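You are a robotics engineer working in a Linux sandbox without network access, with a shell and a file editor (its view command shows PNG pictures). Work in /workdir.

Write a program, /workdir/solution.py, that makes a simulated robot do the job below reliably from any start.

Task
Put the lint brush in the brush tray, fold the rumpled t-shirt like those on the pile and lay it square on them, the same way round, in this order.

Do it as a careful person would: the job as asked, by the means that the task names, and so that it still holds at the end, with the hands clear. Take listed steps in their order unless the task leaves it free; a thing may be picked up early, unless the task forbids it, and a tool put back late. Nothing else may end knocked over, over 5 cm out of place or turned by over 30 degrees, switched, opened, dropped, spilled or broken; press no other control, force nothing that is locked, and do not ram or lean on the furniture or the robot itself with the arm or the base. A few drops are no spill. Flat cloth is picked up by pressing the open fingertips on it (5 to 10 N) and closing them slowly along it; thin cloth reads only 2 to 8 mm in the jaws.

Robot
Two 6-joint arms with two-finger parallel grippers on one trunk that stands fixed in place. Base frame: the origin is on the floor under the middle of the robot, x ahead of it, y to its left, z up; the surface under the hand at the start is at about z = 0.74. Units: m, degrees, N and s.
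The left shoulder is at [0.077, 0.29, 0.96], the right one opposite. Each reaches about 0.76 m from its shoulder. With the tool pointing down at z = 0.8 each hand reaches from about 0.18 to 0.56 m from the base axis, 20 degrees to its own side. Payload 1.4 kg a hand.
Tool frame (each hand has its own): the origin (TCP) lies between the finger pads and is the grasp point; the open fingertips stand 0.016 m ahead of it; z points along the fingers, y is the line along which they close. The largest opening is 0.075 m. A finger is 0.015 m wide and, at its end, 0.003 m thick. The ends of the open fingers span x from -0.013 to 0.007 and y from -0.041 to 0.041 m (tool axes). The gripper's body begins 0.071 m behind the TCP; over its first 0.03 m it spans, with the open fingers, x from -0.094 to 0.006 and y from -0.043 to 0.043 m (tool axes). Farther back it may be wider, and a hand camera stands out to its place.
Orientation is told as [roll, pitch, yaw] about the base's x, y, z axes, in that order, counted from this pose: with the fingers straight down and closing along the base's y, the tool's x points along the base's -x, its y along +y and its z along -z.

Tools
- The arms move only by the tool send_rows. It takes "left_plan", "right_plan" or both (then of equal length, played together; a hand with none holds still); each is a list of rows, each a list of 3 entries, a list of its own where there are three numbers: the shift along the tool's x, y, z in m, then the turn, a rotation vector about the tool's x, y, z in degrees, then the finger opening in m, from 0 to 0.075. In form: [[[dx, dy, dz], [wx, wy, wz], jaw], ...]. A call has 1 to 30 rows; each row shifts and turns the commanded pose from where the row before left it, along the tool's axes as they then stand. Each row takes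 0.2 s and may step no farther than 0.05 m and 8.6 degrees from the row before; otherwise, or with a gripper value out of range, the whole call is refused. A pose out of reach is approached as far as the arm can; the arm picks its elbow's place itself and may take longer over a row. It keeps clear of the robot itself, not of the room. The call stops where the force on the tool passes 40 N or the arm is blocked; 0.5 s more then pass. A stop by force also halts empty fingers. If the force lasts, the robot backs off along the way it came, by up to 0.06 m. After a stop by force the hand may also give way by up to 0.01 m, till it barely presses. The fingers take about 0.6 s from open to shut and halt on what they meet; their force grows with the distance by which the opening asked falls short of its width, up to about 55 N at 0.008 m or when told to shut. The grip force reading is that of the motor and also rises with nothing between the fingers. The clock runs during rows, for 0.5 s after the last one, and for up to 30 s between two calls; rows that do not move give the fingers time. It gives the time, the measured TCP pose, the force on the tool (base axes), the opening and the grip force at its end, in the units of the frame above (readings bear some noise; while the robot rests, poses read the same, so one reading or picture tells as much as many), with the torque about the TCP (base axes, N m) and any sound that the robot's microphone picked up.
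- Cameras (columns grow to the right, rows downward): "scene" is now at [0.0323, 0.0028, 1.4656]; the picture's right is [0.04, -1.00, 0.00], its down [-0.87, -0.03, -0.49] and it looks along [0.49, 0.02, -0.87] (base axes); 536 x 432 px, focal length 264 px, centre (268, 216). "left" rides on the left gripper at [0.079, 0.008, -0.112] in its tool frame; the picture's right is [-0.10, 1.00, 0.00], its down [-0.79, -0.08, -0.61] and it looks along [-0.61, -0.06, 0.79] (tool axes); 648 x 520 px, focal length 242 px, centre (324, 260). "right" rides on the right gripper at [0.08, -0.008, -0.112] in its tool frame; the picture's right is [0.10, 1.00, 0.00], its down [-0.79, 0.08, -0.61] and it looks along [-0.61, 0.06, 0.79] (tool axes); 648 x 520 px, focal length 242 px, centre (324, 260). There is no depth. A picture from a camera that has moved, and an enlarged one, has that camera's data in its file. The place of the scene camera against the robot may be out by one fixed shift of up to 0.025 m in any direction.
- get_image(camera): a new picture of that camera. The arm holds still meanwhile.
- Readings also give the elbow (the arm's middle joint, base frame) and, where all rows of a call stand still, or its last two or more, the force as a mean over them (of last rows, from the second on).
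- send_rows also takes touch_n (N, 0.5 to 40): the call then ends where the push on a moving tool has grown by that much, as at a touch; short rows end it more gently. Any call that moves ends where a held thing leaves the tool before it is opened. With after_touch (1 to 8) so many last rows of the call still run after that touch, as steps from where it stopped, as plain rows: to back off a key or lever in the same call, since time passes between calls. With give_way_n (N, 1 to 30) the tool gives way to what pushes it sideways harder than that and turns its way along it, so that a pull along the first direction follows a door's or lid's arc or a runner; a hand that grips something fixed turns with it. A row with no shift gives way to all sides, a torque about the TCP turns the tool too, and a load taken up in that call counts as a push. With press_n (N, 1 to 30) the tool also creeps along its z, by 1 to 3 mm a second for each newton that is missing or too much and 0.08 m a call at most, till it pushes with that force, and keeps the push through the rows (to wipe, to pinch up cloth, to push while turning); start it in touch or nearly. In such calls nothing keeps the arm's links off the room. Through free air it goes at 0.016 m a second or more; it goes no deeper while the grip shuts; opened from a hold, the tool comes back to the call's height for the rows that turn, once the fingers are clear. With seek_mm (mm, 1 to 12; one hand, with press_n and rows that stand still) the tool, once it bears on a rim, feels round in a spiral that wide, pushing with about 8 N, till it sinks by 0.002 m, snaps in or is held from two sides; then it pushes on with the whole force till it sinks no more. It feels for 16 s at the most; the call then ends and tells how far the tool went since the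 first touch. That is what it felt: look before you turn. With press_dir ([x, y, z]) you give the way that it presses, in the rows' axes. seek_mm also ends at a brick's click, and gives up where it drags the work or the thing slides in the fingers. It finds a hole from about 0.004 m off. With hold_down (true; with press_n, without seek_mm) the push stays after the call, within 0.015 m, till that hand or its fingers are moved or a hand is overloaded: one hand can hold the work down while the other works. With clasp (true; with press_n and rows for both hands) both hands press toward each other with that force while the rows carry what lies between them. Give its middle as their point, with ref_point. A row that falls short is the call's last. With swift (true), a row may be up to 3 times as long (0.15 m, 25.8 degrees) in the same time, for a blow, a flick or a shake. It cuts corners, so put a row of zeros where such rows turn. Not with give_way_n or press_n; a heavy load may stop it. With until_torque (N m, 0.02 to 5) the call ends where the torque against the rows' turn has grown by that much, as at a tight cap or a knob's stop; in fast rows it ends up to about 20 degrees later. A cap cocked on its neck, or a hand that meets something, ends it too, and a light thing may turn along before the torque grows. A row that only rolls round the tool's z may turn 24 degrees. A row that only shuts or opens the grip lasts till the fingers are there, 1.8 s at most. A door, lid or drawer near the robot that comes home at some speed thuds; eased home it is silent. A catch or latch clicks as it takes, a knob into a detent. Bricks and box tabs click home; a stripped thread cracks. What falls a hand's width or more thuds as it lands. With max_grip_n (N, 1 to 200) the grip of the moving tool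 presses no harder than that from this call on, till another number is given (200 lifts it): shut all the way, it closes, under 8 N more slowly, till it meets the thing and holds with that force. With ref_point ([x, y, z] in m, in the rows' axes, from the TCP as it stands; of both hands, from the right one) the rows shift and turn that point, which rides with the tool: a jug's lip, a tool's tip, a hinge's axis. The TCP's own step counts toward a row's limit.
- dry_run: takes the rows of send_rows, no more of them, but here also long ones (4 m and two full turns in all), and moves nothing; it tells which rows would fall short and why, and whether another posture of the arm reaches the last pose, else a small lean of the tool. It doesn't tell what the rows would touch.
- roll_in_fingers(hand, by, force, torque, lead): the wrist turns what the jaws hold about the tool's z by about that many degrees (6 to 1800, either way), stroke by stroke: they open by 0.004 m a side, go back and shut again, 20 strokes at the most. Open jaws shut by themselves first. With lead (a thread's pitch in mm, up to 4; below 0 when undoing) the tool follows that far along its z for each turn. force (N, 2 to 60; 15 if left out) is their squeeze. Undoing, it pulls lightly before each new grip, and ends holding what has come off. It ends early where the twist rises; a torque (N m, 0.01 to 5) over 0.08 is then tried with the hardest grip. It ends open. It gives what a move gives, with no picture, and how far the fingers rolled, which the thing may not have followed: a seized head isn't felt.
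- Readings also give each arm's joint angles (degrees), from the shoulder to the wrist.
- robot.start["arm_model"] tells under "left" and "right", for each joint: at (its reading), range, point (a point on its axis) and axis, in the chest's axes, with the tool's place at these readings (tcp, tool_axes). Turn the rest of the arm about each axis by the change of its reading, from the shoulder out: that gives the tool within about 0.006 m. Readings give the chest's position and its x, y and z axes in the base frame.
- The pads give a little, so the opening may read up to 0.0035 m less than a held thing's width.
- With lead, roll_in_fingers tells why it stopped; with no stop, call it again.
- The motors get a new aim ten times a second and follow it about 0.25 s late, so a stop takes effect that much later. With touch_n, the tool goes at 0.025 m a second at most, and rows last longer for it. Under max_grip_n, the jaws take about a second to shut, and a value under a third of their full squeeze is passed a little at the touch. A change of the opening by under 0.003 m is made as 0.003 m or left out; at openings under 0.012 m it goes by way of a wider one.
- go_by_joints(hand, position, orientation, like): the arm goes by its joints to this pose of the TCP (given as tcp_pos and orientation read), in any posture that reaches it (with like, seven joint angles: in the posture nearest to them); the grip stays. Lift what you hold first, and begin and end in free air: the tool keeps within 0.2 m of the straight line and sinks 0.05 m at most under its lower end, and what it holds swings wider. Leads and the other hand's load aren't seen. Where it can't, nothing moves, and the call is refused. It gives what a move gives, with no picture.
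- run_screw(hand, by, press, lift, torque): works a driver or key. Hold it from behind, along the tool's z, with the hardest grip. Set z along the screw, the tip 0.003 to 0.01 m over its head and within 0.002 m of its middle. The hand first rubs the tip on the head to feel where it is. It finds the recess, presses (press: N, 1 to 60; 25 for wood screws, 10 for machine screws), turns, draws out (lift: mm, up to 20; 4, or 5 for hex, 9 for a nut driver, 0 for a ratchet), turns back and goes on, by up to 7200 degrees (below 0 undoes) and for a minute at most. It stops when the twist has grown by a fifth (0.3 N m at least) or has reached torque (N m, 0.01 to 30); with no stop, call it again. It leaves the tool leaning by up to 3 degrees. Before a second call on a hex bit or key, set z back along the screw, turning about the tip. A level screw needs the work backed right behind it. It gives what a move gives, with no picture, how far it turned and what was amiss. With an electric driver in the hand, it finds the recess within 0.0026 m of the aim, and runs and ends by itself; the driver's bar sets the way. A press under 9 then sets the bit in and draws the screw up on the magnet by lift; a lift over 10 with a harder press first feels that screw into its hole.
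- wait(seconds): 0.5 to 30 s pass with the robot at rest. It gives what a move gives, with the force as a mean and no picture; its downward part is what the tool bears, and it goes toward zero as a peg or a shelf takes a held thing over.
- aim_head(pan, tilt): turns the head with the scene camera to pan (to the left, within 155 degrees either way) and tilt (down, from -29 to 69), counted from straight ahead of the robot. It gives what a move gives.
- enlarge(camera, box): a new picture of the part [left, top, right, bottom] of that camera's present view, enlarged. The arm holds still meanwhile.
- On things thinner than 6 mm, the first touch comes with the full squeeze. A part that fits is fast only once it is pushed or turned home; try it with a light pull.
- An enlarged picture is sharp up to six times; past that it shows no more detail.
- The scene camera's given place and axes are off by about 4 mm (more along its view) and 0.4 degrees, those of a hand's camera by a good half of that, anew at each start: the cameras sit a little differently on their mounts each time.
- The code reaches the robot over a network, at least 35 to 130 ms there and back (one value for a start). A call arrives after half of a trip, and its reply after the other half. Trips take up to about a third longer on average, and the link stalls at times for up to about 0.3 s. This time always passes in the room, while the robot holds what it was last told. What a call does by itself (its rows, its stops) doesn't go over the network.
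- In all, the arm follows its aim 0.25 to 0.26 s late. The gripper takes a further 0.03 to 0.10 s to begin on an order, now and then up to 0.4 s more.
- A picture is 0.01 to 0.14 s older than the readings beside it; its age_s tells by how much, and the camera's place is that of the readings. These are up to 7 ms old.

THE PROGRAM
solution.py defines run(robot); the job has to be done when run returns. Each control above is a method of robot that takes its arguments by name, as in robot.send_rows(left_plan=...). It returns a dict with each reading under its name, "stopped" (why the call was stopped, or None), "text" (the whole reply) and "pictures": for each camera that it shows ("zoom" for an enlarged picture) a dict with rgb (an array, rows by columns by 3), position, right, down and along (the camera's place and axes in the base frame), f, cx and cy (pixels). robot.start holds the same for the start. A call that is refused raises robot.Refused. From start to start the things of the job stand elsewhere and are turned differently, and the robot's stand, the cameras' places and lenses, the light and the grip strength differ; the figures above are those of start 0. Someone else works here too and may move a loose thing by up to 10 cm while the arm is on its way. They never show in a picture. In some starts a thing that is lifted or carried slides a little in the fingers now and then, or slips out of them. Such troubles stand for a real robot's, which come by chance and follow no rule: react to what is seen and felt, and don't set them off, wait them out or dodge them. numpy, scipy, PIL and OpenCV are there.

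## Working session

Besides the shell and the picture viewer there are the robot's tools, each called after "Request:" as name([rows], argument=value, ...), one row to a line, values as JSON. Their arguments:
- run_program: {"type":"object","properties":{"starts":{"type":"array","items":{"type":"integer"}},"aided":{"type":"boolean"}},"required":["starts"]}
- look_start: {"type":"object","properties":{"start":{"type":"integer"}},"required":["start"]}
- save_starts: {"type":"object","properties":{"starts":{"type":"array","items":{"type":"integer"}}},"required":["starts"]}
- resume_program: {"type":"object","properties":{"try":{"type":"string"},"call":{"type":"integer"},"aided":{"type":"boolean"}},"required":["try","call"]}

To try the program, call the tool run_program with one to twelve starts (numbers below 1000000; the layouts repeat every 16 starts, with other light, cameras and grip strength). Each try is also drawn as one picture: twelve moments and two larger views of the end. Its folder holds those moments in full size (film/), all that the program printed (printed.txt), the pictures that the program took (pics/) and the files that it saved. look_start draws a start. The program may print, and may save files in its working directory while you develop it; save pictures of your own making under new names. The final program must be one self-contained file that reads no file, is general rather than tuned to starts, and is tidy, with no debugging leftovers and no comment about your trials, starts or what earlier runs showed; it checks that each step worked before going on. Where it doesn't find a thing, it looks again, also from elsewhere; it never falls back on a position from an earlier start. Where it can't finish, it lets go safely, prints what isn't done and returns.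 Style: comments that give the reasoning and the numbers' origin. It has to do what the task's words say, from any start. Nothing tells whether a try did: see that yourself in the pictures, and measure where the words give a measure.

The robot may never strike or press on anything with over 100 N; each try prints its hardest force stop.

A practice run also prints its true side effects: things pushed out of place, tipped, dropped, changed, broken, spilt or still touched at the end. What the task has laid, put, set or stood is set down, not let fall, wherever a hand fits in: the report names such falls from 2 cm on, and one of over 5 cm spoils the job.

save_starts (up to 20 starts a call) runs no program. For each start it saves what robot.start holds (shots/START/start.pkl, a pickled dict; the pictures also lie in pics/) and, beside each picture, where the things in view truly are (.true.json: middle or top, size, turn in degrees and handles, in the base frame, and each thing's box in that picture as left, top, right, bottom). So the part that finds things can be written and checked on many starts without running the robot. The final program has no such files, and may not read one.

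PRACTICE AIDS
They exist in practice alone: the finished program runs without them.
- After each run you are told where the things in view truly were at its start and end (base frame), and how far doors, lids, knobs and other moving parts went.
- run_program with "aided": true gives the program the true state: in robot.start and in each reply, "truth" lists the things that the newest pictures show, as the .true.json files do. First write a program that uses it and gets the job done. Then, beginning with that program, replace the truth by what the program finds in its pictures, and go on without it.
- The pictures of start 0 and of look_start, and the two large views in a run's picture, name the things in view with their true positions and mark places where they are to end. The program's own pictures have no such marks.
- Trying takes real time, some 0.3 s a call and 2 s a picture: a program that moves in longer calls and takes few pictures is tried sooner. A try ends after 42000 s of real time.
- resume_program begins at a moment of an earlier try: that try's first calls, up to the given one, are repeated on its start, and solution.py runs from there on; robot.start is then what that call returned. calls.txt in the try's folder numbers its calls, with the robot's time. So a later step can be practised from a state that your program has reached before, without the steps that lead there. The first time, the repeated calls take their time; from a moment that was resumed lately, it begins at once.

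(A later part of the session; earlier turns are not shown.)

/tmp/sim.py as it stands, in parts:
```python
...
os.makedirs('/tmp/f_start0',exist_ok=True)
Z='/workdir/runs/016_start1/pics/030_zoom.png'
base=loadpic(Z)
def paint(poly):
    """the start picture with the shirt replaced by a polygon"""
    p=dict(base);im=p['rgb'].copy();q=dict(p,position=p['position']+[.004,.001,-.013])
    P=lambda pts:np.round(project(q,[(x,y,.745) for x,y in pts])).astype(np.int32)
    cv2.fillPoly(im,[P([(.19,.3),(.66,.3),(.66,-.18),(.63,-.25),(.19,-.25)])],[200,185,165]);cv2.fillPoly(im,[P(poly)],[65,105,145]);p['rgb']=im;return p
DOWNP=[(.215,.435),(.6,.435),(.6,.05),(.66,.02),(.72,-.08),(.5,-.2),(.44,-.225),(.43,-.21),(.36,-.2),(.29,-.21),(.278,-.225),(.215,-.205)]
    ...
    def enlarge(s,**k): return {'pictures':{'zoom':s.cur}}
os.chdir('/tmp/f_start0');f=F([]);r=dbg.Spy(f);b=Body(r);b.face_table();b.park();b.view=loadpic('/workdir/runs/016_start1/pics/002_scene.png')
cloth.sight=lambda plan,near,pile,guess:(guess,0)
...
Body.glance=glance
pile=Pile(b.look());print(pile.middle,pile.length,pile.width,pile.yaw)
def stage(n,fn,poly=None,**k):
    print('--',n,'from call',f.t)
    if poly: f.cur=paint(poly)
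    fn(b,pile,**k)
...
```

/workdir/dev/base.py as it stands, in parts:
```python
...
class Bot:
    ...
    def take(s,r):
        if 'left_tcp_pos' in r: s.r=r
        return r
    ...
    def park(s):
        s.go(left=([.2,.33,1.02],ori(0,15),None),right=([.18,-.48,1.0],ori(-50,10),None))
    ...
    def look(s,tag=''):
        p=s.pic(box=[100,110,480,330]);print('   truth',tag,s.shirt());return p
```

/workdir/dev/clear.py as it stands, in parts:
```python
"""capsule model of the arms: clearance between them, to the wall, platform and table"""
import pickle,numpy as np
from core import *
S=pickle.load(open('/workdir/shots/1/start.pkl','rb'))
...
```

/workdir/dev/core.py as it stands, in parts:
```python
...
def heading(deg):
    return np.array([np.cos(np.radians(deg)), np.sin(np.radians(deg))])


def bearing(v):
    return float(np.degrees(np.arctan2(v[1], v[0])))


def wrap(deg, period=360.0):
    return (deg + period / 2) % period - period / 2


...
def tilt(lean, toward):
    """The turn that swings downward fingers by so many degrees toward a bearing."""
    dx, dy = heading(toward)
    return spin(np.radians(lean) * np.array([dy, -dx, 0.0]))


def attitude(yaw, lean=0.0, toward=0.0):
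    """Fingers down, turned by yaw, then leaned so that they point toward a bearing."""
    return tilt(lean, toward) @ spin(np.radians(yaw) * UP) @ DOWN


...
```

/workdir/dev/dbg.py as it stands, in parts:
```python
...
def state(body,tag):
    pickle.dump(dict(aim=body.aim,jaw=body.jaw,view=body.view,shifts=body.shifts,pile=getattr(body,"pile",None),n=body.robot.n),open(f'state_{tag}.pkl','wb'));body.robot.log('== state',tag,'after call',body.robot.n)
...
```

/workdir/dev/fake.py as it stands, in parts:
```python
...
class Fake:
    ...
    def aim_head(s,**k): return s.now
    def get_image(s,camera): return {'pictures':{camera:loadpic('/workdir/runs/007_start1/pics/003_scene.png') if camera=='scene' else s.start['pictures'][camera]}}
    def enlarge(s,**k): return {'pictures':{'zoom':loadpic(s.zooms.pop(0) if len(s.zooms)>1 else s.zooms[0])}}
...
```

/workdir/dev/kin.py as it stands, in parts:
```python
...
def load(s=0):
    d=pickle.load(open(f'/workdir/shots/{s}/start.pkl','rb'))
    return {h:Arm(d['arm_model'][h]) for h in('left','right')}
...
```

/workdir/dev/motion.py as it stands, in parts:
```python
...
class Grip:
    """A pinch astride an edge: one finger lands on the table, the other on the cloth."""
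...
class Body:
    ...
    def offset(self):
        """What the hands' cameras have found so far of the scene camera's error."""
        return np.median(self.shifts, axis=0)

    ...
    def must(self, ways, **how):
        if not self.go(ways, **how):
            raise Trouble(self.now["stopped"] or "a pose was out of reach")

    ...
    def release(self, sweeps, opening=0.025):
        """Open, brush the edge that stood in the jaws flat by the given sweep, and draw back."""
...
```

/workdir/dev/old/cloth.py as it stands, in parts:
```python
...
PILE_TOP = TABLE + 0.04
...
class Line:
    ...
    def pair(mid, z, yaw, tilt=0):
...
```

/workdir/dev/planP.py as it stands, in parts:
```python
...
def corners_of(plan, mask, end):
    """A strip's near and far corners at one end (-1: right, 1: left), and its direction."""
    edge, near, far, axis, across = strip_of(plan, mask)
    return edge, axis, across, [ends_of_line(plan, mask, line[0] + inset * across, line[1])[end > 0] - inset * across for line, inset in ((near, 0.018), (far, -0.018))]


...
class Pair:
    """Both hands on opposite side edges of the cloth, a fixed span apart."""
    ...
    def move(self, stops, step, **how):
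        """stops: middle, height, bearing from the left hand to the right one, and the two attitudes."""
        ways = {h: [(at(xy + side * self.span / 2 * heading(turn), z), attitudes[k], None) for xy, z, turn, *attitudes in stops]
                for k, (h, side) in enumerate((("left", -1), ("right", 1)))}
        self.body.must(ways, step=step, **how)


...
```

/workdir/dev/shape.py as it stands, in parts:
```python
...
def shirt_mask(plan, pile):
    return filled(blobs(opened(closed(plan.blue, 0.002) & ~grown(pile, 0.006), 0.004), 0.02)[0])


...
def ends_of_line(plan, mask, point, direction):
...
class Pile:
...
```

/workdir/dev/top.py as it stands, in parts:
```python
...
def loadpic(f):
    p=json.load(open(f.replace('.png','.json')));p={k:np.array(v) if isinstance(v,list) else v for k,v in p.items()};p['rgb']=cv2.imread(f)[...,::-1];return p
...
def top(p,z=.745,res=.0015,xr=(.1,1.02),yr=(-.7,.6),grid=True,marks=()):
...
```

```bash
cd /workdir/dev; grep "== state" ../runs/048_start4/log.txt | tr '\n' ';'; python3 - <<'E'
s=open('sim.py').read()
s=s.replace("""Z='/workdir/runs/016_start1/pics/030_zoom.png'
base=loadpic(Z)""","""import pickle
ST=pickle.load(open('/workdir/runs/048_start4/state_strip.pkl','rb'));base=dict(ST['view']);base['position']=np.array(base['position'])""")
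s=s.replace("b.view=loadpic('/workdir/runs/016_start1/pics/002_scene.png')","b.view=base").replace("pile=Pile(b.look());","pile=ST['pile'];")
s=s.replace("[(.19,.3),(.66,.3),(.66,-.18),(.63,-.25),(.19,-.25)]","[(.19,.49),(.9,.49),(.9,-.18),(.63,-.25),(.19,-.25)]")
open('sim.py','w').write(s)
s=open('fake.py').read()
s=s.replace("loadpic('/workdir/runs/007_start1/pics/003_scene.png') if camera=='scene' else ","")
open('fake.py','w').write(s)
E
cat > planU.py <<'E'
from planP import *


class Drape:
    def __init__(self, body, pile, below=0.04, deep=0.018):
        self.body, self.pile, self.below = body, pile, below
        plan = body.look()
        mask = shirt_mask(plan, pile.mask)
        edge, axis, across, shoulders = corners_of(plan, mask, -1)
        middle = np.mean(shoulders, axis=0)
        self.hang = (ends_of_line(plan, mask, middle, axis)[1] - middle) @ axis - below
        sides = ends_of_line(plan, mask, middle + below * axis, across)
        turned = bearing(across)
        body.robot.log('sides', sides, self.hang)
        grips = {"left": Grip(sides[0], heading(turned), turned - 90, deep, 0.05, dip=5, sweep=deep - 0.01, least=0.002),
                 "right": Grip(sides[1], heading(turned + 183), turned + 93, deep, 0.05, dip=8, lean=24, sweep=deep - 0.01, least=0.002)}
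        take(body, plan, pile, {"left": grips["left"]})
        body.must({"left": (None, tilt(48, -100) @ attitude(-85), None)})
        take(body, plan, pile, {"right": grips["right"]})
        self.pair = Pair(body, (body.touch["right"] - body.touch["left"])[:2] @ across + 0.004)
        mid = (body.touch["left"] + body.touch["right"])[:2] / 2
        self.ahead = heading(wrap(pile.yaw, 180))
        self.left = np.array([-self.ahead[1], self.ahead[0]])
        self.middle = pile.middle + body.offset() + (grips["right"].got - grips["left"].got) / 2 * self.left
        self.go([(mid + 0.025 * axis, 0.85, turned, (-85, 55, 0), (90, 5, 0)), (mid + 0.07 * axis, 0.95, turned, (-85, 72, 0), (80, 0, 10)), (mid + 0.12 * axis, 1.1, turned - 10, (-85, 80, 0), (65, 0, 30))], 0.04)
        body.robot.get_image(camera="scene")
        self.go([(np.array([0.42, -0.03]), 1.25, -80, (-85, 85, 10), (-25, 70, 30)), (np.array([0.42, -0.05]), 1.36, -90, (-85, 95, 15), (-90, 80, 45))], 0.04)
        body.robot.get_image(camera="scene")

    def go(self, stops, step, **how):
        """Attitudes: the roll of the fingers, their lean, and its bearing counted forward from inward."""
        self.pair.move([(xy, z, turn, attitude(l[0] + l[2], l[1], l[2] - 90), attitude(r[0] - r[2], r[1], 90 - r[2])) for xy, z, turn, l, r in stops], step, **how)

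    def over(self, stops, step=0.04, **how):
        """stops: distance ahead of the pile's middle and height over its top."""
        self.go([(self.middle + x * self.ahead, PILE_TOP + h, bearing(self.ahead) - 90,
                  (np.interp(h, [0.03, 0.15, 0.4], [-35, -50, -80]), np.interp(h, [0.03, 0.35, 0.64], [56, 80, 135]), np.interp(x, [-0.18, 0.1], [5 + 20 * h, 20])),
                  (np.interp(h, [0.03, 0.35, 0.64], [-125, -60, -75]), np.interp(h, [0.03, 0.35, 0.64], [16, 45, 115]), np.interp(h, [0.03, 0.35], [20, 85]))) for x, h in stops], step, **how)
E
cat > /tmp/u1.py <<'E'
def trial(b,pile):
    r=b.robot;d=Drape(b,pile);H=d.hang+.035;snap=lambda:r.get_image(camera='scene')
    d.go([(np.array([0.4,-0.1]),PILE_TOP+H,-90,(-80,115,10),(-80,110,60))],.04,rest=3);snap()
    d.over([(-.06,H)],rest=4);snap();dbg.state(b,'hang')
    end=.18-.03-d.below+.008;up=.365-.03-d.below
    def finish():
        d.over([(-.17,up+.05)],.03);snap();r.get_image(camera='right')
        d.over([(-.17,up+.02),(-.17+.5*up,.5*up+.03)],.03);snap()
        d.over([(end-.03,.07),(end,.035)],.025);b.look((.16,.62,-.6,-.2))
    d.over([(-.175,H+.005),(-.155,H+.005),(-.065,H),(-.025,H-.02),(.005,H-.055),(.015,H-.1)],.0469);snap()
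    finish();dbg.state(b,'u1')
    d.over([(-.17+.5*up,.5*up+.03),(-.15,up+.03),(-.1,H)],.04,rest=4);snap()
    d.over([(-.1,H-.045),(.04,H-.16),(0,H-.19)],.025);snap()
    finish();dbg.state(b,'u2')
    b.release({"left": 0.016 * d.left, "right": -0.016 * d.left}, opening=0.03)
    b.go({"left": (np.array([0.35, -0.08, 0.93]), attitude(-30), None), "right": (np.array([0.35, -0.52, 0.96]), attitude(-80), None)})
    b.park()
E
cat > /tmp/simU.py <<'E'
import sys;sys.path.insert(0,'/workdir/dev')
from sim import *
from planU import *
STRIP=[(.228,.435),(.485,.435),(.505,-.22),(.45,-.245),(.44,-.23),(.37,-.22),(.3,-.23),(.288,-.245),(.228,-.22)]
exec(open(sys.argv[1]).read());stage('u',trial,STRIP);print(f.now['clock'])
E
python3 /tmp/simU.py /tmp/u1.py; grep "^#" /tmp/f_start0/log.txt | grep send | awk '{printf "%s:%s ",$1,$4}'
```

```text
== state brush after call 23;== state down0 after call 51;== state down1 after call 73;== state down2 after call 96;== state strip after call 112;== state pleat after call 124;== state packet after call 144;== state laid after call 198;== state done after call 200;[ 0.35925879 -0.40008081] 0.35367617797851564 0.28262661743164064 0.4373640716075897
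-- u from call 1
UNREACH call 19 right 25 [ 0.409 -0.18   1.36 ] 0.091 [ 36. 134. 170.] 0.43
UNREACH call 20 right 7 [ 0.387 -0.226  1.431] 0.152 [ -12.  119. -178.] 0.36
UNREACH call 21 right 11 [ 0.286 -0.521  1.429] 0.156 [ -64.  151. -139.] 0.36
UNREACH call 22 right 10 [ 0.359 -0.52   1.334] 0.159 [-17. 155. 173.] 0.36
UNREACH call 23 right 3 [ 0.304 -0.521  1.274] 0.139 [ 33. 167. 125.] 0.38
CLOSE call 23 -0.009 Lrail-Rupper 10 [[0.19, -0.27, 1.12], [0.18, -0.52, 1.13]]
CLOSE call 24 -0.007 Lrail-Rupper 0 [[0.19, -0.27, 1.12], [0.18, -0.52, 1.12]]
UNREACH call 26 right 29 [ 0.246 -0.521  1.429] 0.159 [ -81.  154. -122.] 0.36
CLOSE call 26 0.011 Lrail-Rupper 15 [[0.21, -0.27, 1.11], [0.2, -0.52, 1.11]]
UNREACH call 27 right 1 [ 0.246 -0.521  1.429] 0.159 [ -81.  154. -122.] 0.36
UNREACH call 28 right 11 [ 0.345 -0.52   1.25 ] 0.115 [ 47. 155. 118.] 0.4
CLOSE call 29 -0.009 Lrail-Rupper 7 [[0.19, -0.27, 1.12], [0.18, -0.52, 1.13]]
CLOSE call 30 -0.007 Lrail-Rupper 0 [[0.19, -0.27, 1.12], [0.18, -0.52, 1.12]]
83.2
#3:12, #5:16} #7:1} #8:2} #9:7, #10:3} #11:3} #12:3} #13:2} #14:5} #15:27} #17:1} #18:2} #19:7, #20:3} #21:3} #22:3} #23:2} #24:16, #26:26, #28:8, #30:12, #32:11, #34:11, #37:12, #39:9, #41:30, #42:2, #44:12, #46:8, #49:12, #51:9, #53:8, #54:10, #55:13, 
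```

```bash
cd /workdir; ls; ls dev; wc -l dev/*.py; cat solution.py
```

```text
dev
pics
runs
shots
solution.py
start0
view
__pycache__
base.py
brush.py
c.py
clear.py
cloth.py
core.py
dbg.py
fake.py
fin.py
kin.py
lays.py
m.py
mont.py
motion.py
old
planD.py
planP.py
planQ.py
planU.py
probe2.pkl
probe_data.pkl
shape.py
sights.py
sim.py
sp.py
st.py
stage.py
t1.py
top.py
v.py
z.py
zs.py
    79 dev/base.py
   155 dev/brush.py
    11 dev/c.py
    27 dev/clear.py
   160 dev/cloth.py
   249 dev/core.py
    34 dev/dbg.py
    34 dev/fake.py
    19 dev/fin.py
    46 dev/kin.py
    11 dev/lays.py
     5 dev/m.py
    17 dev/mont.py
   244 dev/motion.py
    81 dev/planD.py
   180 dev/planP.py
   149 dev/planQ.py
    38 dev/planU.py
   145 dev/shape.py
    38 dev/sights.py
    33 dev/sim.py
    14 dev/sp.py
    18 dev/st.py
    16 dev/stage.py
    18 dev/t1.py
    23 dev/top.py
    10 dev/v.py
     9 dev/z.py
     6 dev/zs.py
  1869 total
import sys;sys.path.insert(0,'/workdir/dev')
from planP import *
import dbg,traceback
def run(robot):
    robot=dbg.Spy(robot);b=Body(robot);k=dbg.which(robot)%6
    below,size,tugs=[(.055,.362,[0]),(.055,.362,[.105,-.105]),(.07,.362,[.105,-.105]),(.07,0,[]),(.085,0,[]),(.10,0,[])][k]
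    try:
        b.face_table();b.park();stow_brush(b);pile=b.pile=Pile(b.look());dbg.state(b,'brush')
        spread(b,pile)
        for n in range(5):
            dbg.state(b,f'down{n}');plan=b.look();lay=Lay(plan,pile);robot.log('lay',lay.face_up,lay.neat(),{k:round(float(v),3) for k,v in lay.measures.items()})
            if n and n%2==0 and not lay.face_up and (lay.neat() or n==4): break
            turn_over(b,pile,plan)
        fold_far(b,pile,lay);dbg.state(b,'strip')
        s=pleat(b,pile);robot.log('S',s);dbg.state(b,'pleat')
        s=fold_hem(b,pile,s,below);robot.log('S',s);dbg.state(b,'packet')
        stack(b,pile,s,size);dbg.state(b,'laid')
        tug(b,pile,tugs);dbg.state(b,'done')
    except Exception as e: print(repr(e),traceback.format_exc().split('\n')[-6:-3]);b.give_up_hold()
    b.look();b.look((.16,.62,-.6,-.2))
```

```bash
cd /workdir; cat dev/core.py dev/motion.py
```

```text
import cv2
import numpy as np
from scipy.spatial.transform import Rotation

HANDS = ("left", "right")
TABLE = 0.74
TIP = 0.016
DOWN = np.diag([-1.0, 1.0, -1.0])
UP = np.array([0.0, 0.0, 1.0])


class Trouble(Exception):
    pass


def unit(v):
    v = np.asarray(v, float)
    return v / np.linalg.norm(v)


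def heading(deg):
    return np.array([np.cos(np.radians(deg)), np.sin(np.radians(deg))])


def bearing(v):
    return float(np.degrees(np.arctan2(v[1], v[0])))


def wrap(deg, period=360.0):
    return (deg + period / 2) % period - period / 2


def at(xy, z):
    return np.array([xy[0], xy[1], z], float)


def spin(rotvec):
    return cv2.Rodrigues(np.asarray(rotvec, float))[0]


def tilt(lean, toward):
    """The turn that swings downward fingers by so many degrees toward a bearing."""
    dx, dy = heading(toward)
    return spin(np.radians(lean) * np.array([dy, -dx, 0.0]))


def attitude(yaw, lean=0.0, toward=0.0):
    """Fingers down, turned by yaw, then leaned so that they point toward a bearing."""
    return tilt(lean, toward) @ spin(np.radians(yaw) * UP) @ DOWN


class Reach:
    """Closed-form joint angles of one arm, with its sizes taken from the robot's arm model."""

    def __init__(self, model, chest):
        point = np.array(model["point"]) + chest
        axes = np.array(model["tool_axes"]).T
        self.base = point[0, :2]
        self.shoulder = np.array([np.linalg.norm(point[1, :2] - self.base), point[1, 2]])
        self.upper = np.linalg.norm(point[3] - point[1])
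        self.fore = np.linalg.norm(point[4] - point[3])
        wrist = point[6] + axes[:, 2] * ((point[5] - point[6]) @ axes[:, 2])
        self.neck = np.linalg.norm(wrist - point[4])
        self.tool = axes.T @ (np.array(model["tcp"]) + chest - wrist)
        self.limit = np.array(model["range"])[4:]
        self.bend0 = model["at"][4] - wrap(self._slope(point[4] - point[3]) - self._slope(wrist - point[4], point[4] - point[3]))

    @staticmethod
    def _slope(v, outward=None):
        outward = unit((v if outward is None else outward)[:2])
        return bearing([v[:2] @ outward, v[2]])

    def solve(self, p, R):
        """Stretch left in the arm (m) and the three wrist angles."""
        wrist = p - R @ self.tool
        out = at(unit(wrist[:2] - self.base), 0)
        side = np.cross(UP, out)
        z = R[:, 2]
        u = unit([z @ out, z[2]])
        v = np.array([np.linalg.norm(wrist[:2] - self.base), wrist[2]]) - self.neck * u - self.shoulder
        d = np.linalg.norm(v)
        cos = (d * d + self.fore ** 2 - self.upper ** 2) / (2 * d * self.fore)
        fore = bearing(v) - np.degrees(np.arccos(np.clip(cos, -1, 1)))
        bend = wrap(fore - bearing(u) + self.bend0)
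        swing = 90 + np.degrees(np.arcsin(np.clip(z @ side, -1, 1)))
        axis5 = -u[1] * out + u[0] * UP
        roll = np.degrees(np.arctan2(axis5 @ R[:, 1], -axis5 @ R[:, 0]))
        return self.upper + self.fore - d, np.array([bend, swing, roll]), d

    def slack(self, tip, R):
        """Stretch left in the arm with the fingertips at this pose; below zero it is out of reach."""
        slack, q, d = self.solve(tip - TIP * R[:, 2], R)
        inside = d > 0.13 and np.all(q > self.limit[:, 0] + 4) and np.all(q < self.limit[:, 1] - 4)
        return slack if inside else -1.0

    def toward(self, p):
        return bearing(p[:2] - self.base)

    def leaned(self, tip, R, lean):
        return tilt(lean, self.toward(tip)) @ R

    def lean(self, tip, R):
        """Least outward lean that reaches the pose with stretch to spare, else the best one."""
        spare = np.clip(0.012 + 0.3 * (tip[2] - 0.82), 0.012, 0.045)
        best = -1.0, 0
        for lean in range(0, 121, 3):
            slack = self.slack(tip, self.leaned(tip, R, lean))
            if slack >= spare:
                return lean
            if slack > best[0] + 0.001:
                best = slack, lean
        return best[1]


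# The hand as balls (x, y, z from the fingertips, radius): its camera, the gripper's body and the two ends of its rail.
HAND = np.array([[0.088, 0, -0.137, 0.026], [-0.018, 0, -0.066, 0.056], [-0.077, 0.03, -0.078, 0.033], [-0.077, -0.03, -0.078, 0.033]])
PLATFORM = np.array([0.152, 0.87])


def room(tip, R):
    """How far the hand stays from the platform that the arms stand on."""
    gap = np.maximum((tip + HAND[:, :3] @ R.T)[:, ::2] - PLATFORM, 0)
    return np.min(np.linalg.norm(gap, axis=1) - HAND[:, 3])


def project(pic, points):
    d = np.asarray(points, float) - pic["position"]
    depth = d @ pic["along"]
    return np.stack([pic["cx"] + pic["f"] * (d @ pic["right"]) / depth,
                     pic["cy"] + pic["f"] * (d @ pic["down"]) / depth], -1)


class Plan:
    """The scene picture redrawn as seen from straight above, for things at height z."""
    CELL = 0.002

    def __init__(self, pic, z, area):
        self.pic, self.z, self.area = pic, z, area
        x0, x1, y0, y1 = area
        self.origin = np.array([x1, y1])
        rows, cols = np.mgrid[:round((x1 - x0) / self.CELL), :round((y1 - y0) / self.CELL)]
        self.xy = self.origin - self.CELL * np.stack([rows, cols], -1)
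        uv = project(pic, np.dstack([self.xy, np.full(rows.shape, z)])).astype(np.float32) - 0.5
        h, w = pic["rgb"].shape[:2]
        self.seen = (uv[..., 0] >= 0) & (uv[..., 0] <= w - 1) & (uv[..., 1] >= 0) & (uv[..., 1] <= h - 1)
        self.rgb = cv2.remap(np.ascontiguousarray(pic["rgb"]), uv[..., 0], uv[..., 1], cv2.INTER_LINEAR)
        rgb = cv2.GaussianBlur(self.rgb.astype(np.float32), (0, 0), 0.8) + 4
        grey = rgb.mean(-1)
        table = np.median(rgb[self.seen & (grey >= np.percentile(grey[self.seen], 70))], axis=0)
        r, g, b = np.moveaxis(np.log(rgb / table), -1, 0)
        self.light = np.exp((r + g + b) / 3)
        self.blueness = b - r
        self.redness = r - (g + b) / 2
        self.blue = self.seen & (b - r > 0.28) & (b - g > 0.03)
        self.red = self.seen & (self.redness > 0.55)

    def cell(self, xy):
        return (self.origin - np.asarray(xy)[..., :2]) / self.CELL

    def lift(self, xy, z):
        """Where a point drawn at xy really is if it lies at height z."""
        eye = np.asarray(self.pic["position"])
        return eye[:2] + (np.asarray(xy) - eye[:2]) * (eye[2] - z) / (eye[2] - self.z)


def disc(radius):
    n = 2 * round(radius / Plan.CELL) + 1
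    return cv2.getStructuringElement(cv2.MORPH_ELLIPSE, (n, n))


def opened(mask, radius):
    return cv2.morphologyEx(mask.astype(np.uint8), cv2.MORPH_OPEN, disc(radius)) > 0


def closed(mask, radius):
    return cv2.morphologyEx(mask.astype(np.uint8), cv2.MORPH_CLOSE, disc(radius)) > 0


def grown(mask, radius):
    return cv2.dilate(mask.astype(np.uint8), disc(radius)) > 0


def blobs(mask, least):
    n, labels, stats, _ = cv2.connectedComponentsWithStats(mask.astype(np.uint8))
    order = np.argsort(-stats[1:, cv2.CC_STAT_AREA]) + 1
    return [labels == i for i in order if stats[i, cv2.CC_STAT_AREA] * Plan.CELL ** 2 >= least]


def filled(mask):
    contours, _ = cv2.findContours(mask.astype(np.uint8), cv2.RETR_EXTERNAL, cv2.CHAIN_APPROX_NONE)
    return cv2.drawContours(np.zeros(mask.shape, np.uint8), contours, -1, 1, -1) > 0


def box_of(points):
    """Middle, bearing of the long side, length and width of the tightest rectangle."""
    middle, (a, b), angle = cv2.minAreaRect((points * 1000).astype(np.float32))
    if a < b:
        a, b, angle = b, a, angle + 90
    return np.array(middle) / 1000, wrap(angle, 180), a / 1000, b / 1000


BRUSH_TOP = 0.025
PAD_LENGTH = 0.091
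PAD_TO_MIDDLE = 0.044


def find_pad(plan):
    """Middle, bearing and length of the brush's red pad, as drawn in the plan."""
    for pad in blobs(opened(plan.red, 0.004), 0.0008):
        centre, yaw, length, width = box_of(plan.xy[pad])
        if 0.06 < length < 0.16 and width < 0.085:
            return centre, yaw, length
    return None


def find_brush(plan):
    """Middle of the brush and the bearing from its handle to its head."""
    dark = plan.seen & (plan.light < 0.3) & ~plan.blue & ~plan.red
    pad = find_pad(plan)
    if pad:
        centre, yaw = plan.lift(pad[0], TABLE + BRUSH_TOP), pad[1]
        rel = plan.lift(plan.xy[dark], TABLE + BRUSH_TOP / 2) - centre
        along, beside = rel @ heading(yaw), np.abs(rel @ heading(yaw + 90))
        handle = along[(np.abs(along) > 0.06) & (np.abs(along) < 0.14) & (beside < 0.018)]
        if len(handle) > 60:
            yaw = wrap(yaw + 180) if np.median(handle) > 0 else yaw
            return centre - PAD_TO_MIDDLE * heading(yaw), yaw
    # Pad down or on its side the brush is a dark bar, wider at the head.
    for blob in blobs(opened(closed(dark | plan.red, 0.004), 0.005), 0.003):
        points = plan.lift(plan.xy[blob], TABLE + BRUSH_TOP / 2)
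        middle, yaw, length, width = box_of(points)
        if 0.16 < length < 0.23 and 0.025 < width < 0.075:
            return middle, yaw if (points.mean(0) - middle) @ heading(yaw) > 0 else wrap(yaw + 180)
    return None


TRAY_RIM = 0.024


def find_tray(plan):
    """Middle, bearing, length and width of the shallow grey tray."""
    around = cv2.GaussianBlur(cv2.dilate(cv2.medianBlur(plan.light, 5), np.ones((71, 71), np.uint8)), (0, 0), 10)
    dull = plan.seen & (plan.light < 0.72 * around) & ~grown(plan.blue, 0.004)
    for blob in blobs(opened(filled(closed(dull, 0.004)), 0.012), 0.015):
        middle, yaw, length, width = box_of(plan.lift(plan.xy[blob], TABLE + TRAY_RIM / 2))
        full = blob.sum() * Plan.CELL ** 2 / (length * width)
        if 0.2 < length < 0.34 and 0.08 < width < 0.18 and full > 0.8 and abs(np.median(plan.redness[blob])) < 0.4:
            return middle, yaw, length, width
    return None
from core import *

OPEN = 0.075
WORK = (0.18, 0.94, -0.66, 0.49)
LEFTMOST = 0.457


class Grip:
    """A pinch astride an edge: one finger lands on the table, the other on the cloth."""

    def __init__(self, edge, inward, yaw, deep=0.012, opening=0.052, dip=0, lean=0, sweep=0.0, least=0.001):
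        self.edge, self.inward, self.xy, self.sweep = edge, inward, edge + deep * inward, sweep * inward
        self.yaw, self.opening, self.dip, self.lean, self.least = yaw, opening, dip, lean, least

    def deepen(self):
        self.xy, self.sweep, self.opening = self.xy + 0.007 * self.inward, self.sweep + 0.007 * self.inward, min(self.opening + 0.012, OPEN)

    def spot(self, shift, R):
        """Where the hand goes and how wide it opens: next to the wall or the platform it stays back and opens wider."""
        xy = self.xy + shift - self.sweep
        if xy[1] + self.opening / 2 > LEFTMOST:
            return np.array([xy[0], LEFTMOST - self.opening / 2]), self.opening
        while room(at(xy, TABLE - 0.015), R) < 0.014:
            xy = xy + [0.001, 0]
        return xy, min(self.opening + 2 * max((xy - self.xy - shift + self.sweep) @ self.inward, 0), OPEN)


class Body:
    """The robot, moved by fingertip poses in the base frame."""

    def __init__(self, robot):
        self.robot = robot
        self.now = robot.start
        self.reach = {h: Reach(robot.start["arm_model"][h], robot.start["chest position"]) for h in HANDS}
        self.aim = {h: self.pose(h) for h in HANDS}
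        self.jaw = {h: min(OPEN, self.width(h)) for h in HANDS}
        self.shifts = [np.zeros(2)]
        self.touch = {}

    def pose(self, hand):
        R = Rotation.from_euler("xyz", self.now[hand + "_orientation"], degrees=True).as_matrix() @ DOWN
        return np.array(self.now[hand + "_tcp_pos"]) + TIP * R[:, 2], R

    def offset(self):
        """What the hands' cameras have found so far of the scene camera's error."""
        return np.median(self.shifts, axis=0)

    def width(self, hand):
        return self.now[hand + "_width"]

    def play(self, tracks, **options):
        count = len(next(iter(tracks.values())))
        for first in range(0, count, 30):
            plans = {}
            for hand, track in tracks.items():
                p, R = self.aim[hand]
                rows = []
                for p2, R2, jaw in track[first:first + 30]:
                    shift = R.T @ (p2 - p - TIP * (R2[:, 2] - R[:, 2]))
                    turn = Rotation.from_matrix(R.T @ R2).as_rotvec(degrees=True)
                    rows.append([shift.tolist(), turn.tolist(), float(np.clip(jaw, 0, OPEN))])
                    p, R = p2, R2
                plans[hand + "_plan"] = rows
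            self.now = self.robot.send_rows(**plans, **options)
            short = any("out of reach" in key for key in self.now)
            for hand, track in tracks.items():
                p, R, self.jaw[hand] = track[first:first + 30][-1]
                self.aim[hand] = self.pose(hand) if self.now["stopped"] or short else (p, R)
            if self.now["stopped"] or short:
                return False
        return True

    def tracks(self, ways, step):
        """Rows through each hand's waypoints (position, attitude, jaw; None keeps the value)."""
        last = {h: (*self.aim[h], self.jaw[h]) for h in ways}
        tracks = {h: [] for h in ways}
        for k in range(len(next(iter(ways.values())))):
            goal = {h: [old if new is None else new for new, old in zip(ways[h][k], last[h])] for h in ways}
            spins = {h: Rotation.from_matrix(last[h][1].T @ goal[h][1]).as_rotvec() for h in ways}
            size = step[k] if isinstance(step, list) else step
            n = max(max(np.linalg.norm(goal[h][0] - last[h][0]) / size, np.degrees(np.linalg.norm(spins[h])) / 8.4) for h in ways)
            n = max(1, int(np.ceil(n - 1e-6)))
            for h in ways:
                p, R, jaw = last[h]
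                tracks[h] += [(p + (goal[h][0] - p) * s, R @ spin(spins[h] * s), jaw + (goal[h][2] - jaw) * s)
                              for s in np.arange(1, n + 1) / n]
                last[h] = tracks[h][-1]
        return tracks

    def go(self, ways, step=0.045, rest=0, **options):
        """Move through waypoints, leaning the fingers outward wherever the reach asks for it."""
        tracks = self.tracks({h: way if isinstance(way, list) else [way] for h, way in ways.items()}, step)
        for h, track in tracks.items():
            reach = self.reach[h]
            leans = np.array([reach.lean(p, R) for p, R, _ in track])
            rows = np.arange(len(track))
            leans = (leans - 5 * np.abs(rows[:, None] - rows)).max(1)
            tracks[h] = [(p, reach.leaned(p, R, lean), jaw) for (p, R, jaw), lean in zip(track, leans)]
        return self.play({h: track + track[-1:] * rest for h, track in self.tracks(tracks, 0.047).items()}, **options)

    def must(self, ways, **how):
        if not self.go(ways, **how):
            raise Trouble(self.now["stopped"] or "a pose was out of reach")

    def settle(self, goals, within=0.003, tries=3):
        """The soft joints stop short of the aim; shift the aim by what is missing."""
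        for _ in range(tries):
            miss = {h: goal - self.pose(h)[0] for h, goal in goals.items()}
            miss = {h: m for h, m in miss.items() if np.abs(m).max() >= within}
            if not miss or not self.play({h: [(self.aim[h][0] + np.clip(0.8 * m, -0.015, 0.015), self.aim[h][1], self.jaw[h])] for h, m in miss.items()}):
                break

    def jaws(self, hands, openings, **options):
        return self.play({h: [(*self.aim[h], jaw) for jaw in openings] for h in hands}, **options)

    def park(self, hands=HANDS):
        homes = {"left": (np.array([0.2, 0.33, 1.005]), attitude(0, 15), OPEN),
                 "right": (np.array([0.18, -0.48, 0.985]), attitude(-50, 10, -50), OPEN)}
        self.go({h: [(homes[h][0] + [0.1, 0, -0.02], *homes[h][1:]), homes[h]] for h in hands})

    def give_up_hold(self):
        """Lower whatever is still held, let go and draw both hands back."""
        holding = [h for h in HANDS if self.jaw[h] < 0.005 and self.width(h) > 0.001]
        if holding:
            self.go({h: (at(np.maximum(self.aim[h][0][:2], [0.27, -1]), TABLE + 0.012), None, None) for h in holding}, step=0.02)
        self.jaws(HANDS, [0.045])
        low = [h for h in HANDS if self.aim[h][0][2] < 0.9]
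        if low:
            self.go({h: (at(np.maximum(self.aim[h][0][:2], [0.27, -1]), 0.91), None, None) for h in low})
        for h in sorted(HANDS, key=lambda h: abs(self.aim[h][0][1] - self.reach[h].base[1])):
            self.park([h])

    def face_table(self):
        self.now = self.robot.aim_head(pan=-3, tilt=57)
        self.view = self.robot.get_image(camera="scene")["pictures"]["scene"]

    def look(self, area=WORK):
        """Plan of the table from an enlarged scene picture that just covers it."""
        corners = [(x, y, TABLE) for x in area[:2] for y in area[2:]]
        uv = project(self.view, corners)
        h, w = self.view["rgb"].shape[:2]
        box = np.r_[np.clip(uv.min(0) - 4, 0, [w, h]), np.clip(uv.max(0) + 4, 0, [w, h])]
        pic = self.robot.enlarge(camera="scene", box=[int(v) for v in box])["pictures"]["zoom"]
        return Plan(dict(pic, position=pic["position"] + np.array([0.004, 0.001, -0.013])), TABLE + 0.005, area)

    def glance(self, hand, xy, z=TABLE + 0.005, size=0.12):
        pic = self.robot.get_image(camera=hand)["pictures"][hand]
        return Plan(pic, z, (xy[0] - size, xy[0] + size, xy[1] - size, xy[1] + size))

    def level(self, hand, xy, grip, surface=TABLE):
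        """An attitude that reaches the spot and leans only about the closing line, but for the outer finger's dip."""
        reach = self.reach[hand]
        outward = 1 if abs(wrap(grip.yaw - reach.toward(xy))) < 90 else -1
        options = [tilt(grip.dip, bearing(grip.inward)) @ attitude(grip.yaw, outward * lean, grip.yaw) for lean in sorted(range(grip.lean or -30, 43, 2), key=abs)]
        score = [min(reach.slack(at(xy, surface + 0.05), R) - 0.014, reach.slack(at(xy, surface), R) - 0.008,
                     room(at(xy, surface - 0.015), R) - 0.012, 0) for R in options]
        return options[int(np.argmax(score))]

    def hover(self, grips, z=TABLE + 0.045):
        """Bring the hands over their spots, well clear of the platform that the arms stand on."""
        ways = {}
        for h, (xy, R, opening) in grips.items():
            p = self.aim[h][0]
            ways[h] = [(np.array([max(p[0], 0.3, xy[0] - 0.05), p[1], min(p[2], 0.95)]), None, opening),
                       (np.array([max(xy[0] - 0.01, 0.25), xy[1] + 0.13 * (self.reach[h].base[1] - xy[1]), z + 0.05]), R, None), (at(xy, z), R, None)]
        self.must(ways)

    def pinch(self, spots, surface=TABLE, force=6, openings={}, sweeps={}):
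        """Press the hovering, open fingertips on the cloth and close them."""
        above = {}
        for h, xy in spots.items():
            R = self.aim[h][1]
            above[h] = at(xy - 0.025 * R[:2, 2], surface + 0.022 + abs(R[2, 1]) * self.jaw[h] / 2)
        self.play(self.tracks({h: [(above[h] + self.aim[h][0] - self.pose(h)[0], None, openings.get(h))] for h in spots}, 0.03))
        self.settle(above, tries=2)
        self.play(self.tracks({h: [(self.aim[h][0] - 0.024 * UP, None, None)] for h in spots}, 0.013))
        miss = {}
        for h, xy in spots.items():
            miss[h] = 1.4 * self.astray(h, xy, 0.014)
            if room(self.aim[h][0] + miss[h] - 0.02 * UP, self.aim[h][1]) < 0.012 and miss[h][0] < 0:
                del miss[h]
        goals = {h: spots[h] + sweep for h, sweep in sweeps.items() if np.any(sweep)}
        self.press_shut(list(spots), force, miss=miss, goals=goals)

    def astray(self, hand, xy, most):
        """What the fingertips lack to a spot, along the line on which they close."""
        p, R = self.pose(hand)
        line = unit(at(R[:2, 1], 0))
        return line * np.clip((at(xy, 0) - p) @ line, -most, most)

    def press_shut(self, hands, force, lift=0.07, miss={}, goals={}):
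        """Press the open fingertips down, close them slowly and lift."""
        down = unit(sum(-self.aim[h][1][2] for h in hands))
        press = dict(press_n=force, press_dir=down.tolist(), max_grip_n=35)

        def close(rows, shifts, **how):
            """Each row: the part of the sideways shift made, and the part of the way to a gap of 14 mm (above 1: shut)."""
            tracks = {}
            for h in hands:
                (p, R), wide = self.aim[h], self.jaw[h] - 0.014
                # The lower finger of a dipped hand would rise off the table as it closes: the hand sinks by as much.
                tracks[h] = [(p + shift * shifts.get(h, 0) - (0.0002 * (i + 1) + shut * wide / 2 * abs(R[2, 1])) * UP, R, 0 if shut > 1 else self.jaw[h] - shut * wide)
                             for i, (shift, shut) in enumerate(rows)]
            if self.play(tracks, **how):
                return True
            self.jaw.update({h: min(self.width(h), OPEN) for h in hands})
            return False

        still, shut = [(0, 0)] * 4, [(1, 1.1)] * 3
        if goals:
            # The finger on the table sticks and would draw the hand off the cloth: close by thirds and steer against it.
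            first = {h: self.pose(h)[0][:2] for h in goals}
            lead = {h: miss.get(h, 0) + 0.01 * at(unit(goals[h] - first[h]), 0) + self.astray(h, goals[h], 0.03) / 3 for h in goals}
            close(still + [(0.5, 0), (1, 0.12), (1, 0.33)], {**miss, **lead}, **press)
            for part, rest in ((0.67, 0.5), (1, 1)):
                close([(0.7, 0.1 * rest), (1, 0.5 * rest), (1, rest)], {h: 1.5 * self.astray(h, first[h] + part * (goals[h] - first[h]), 0.014) for h in goals})
            done = close(shut, {})
        else:
            done = close(still + [(0.55, 0.375), (1, 0.69), (1, 1)] + shut, miss, **press)
        # Cloth that gives between the fingers can end the call early, as if it had been lost: press again and finish.
        for _ in range(2):
            done = done or close(still[1:] + [(0, 1)] + shut, {}, **press)
        self.touch.update({h: self.pose(h)[0] for h in hands})
        self.play(self.tracks({h: [(self.aim[h][0] + lift * UP, None, 0)] for h in hands}, 0.035))
        low = [h for h in hands if self.pose(h)[0][2] < self.touch[h][2] + 0.012]
        if low:
            self.play({h: [(self.aim[h][0] + 0.03 * UP, self.aim[h][1], 0)] for h in low})
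        for h in hands:
            p, R = self.aim[h]
            crept = R @ down
            self.aim[h] = p + crept * (self.pose(h)[0][2] + 0.003 - p[2]) / crept[2], R

    def release(self, sweeps, opening=0.025):
        """Open, brush the edge that stood in the jaws flat by the given sweep, and draw back."""
        ways = {}
        for h, sweep in sweeps.items():
            p, R = self.aim[h]
            away = unit(UP - R[:, 2])
            swept = p + at(sweep, 0.002)
            if min(room(swept + s * away, R) for s in (0.04, 0.09)) < 0.015:
                away = UP
            ways[h] = [(p + 0.0005 * UP, R, opening), (p + 0.001 * UP, R, opening), (swept, R, opening),
                       (swept + 0.04 * away, R, opening), (swept + 0.09 * away, R, opening)]
        self.go(ways, step=[0.02, 0.02, 0.012, 0.02, 0.045])
```

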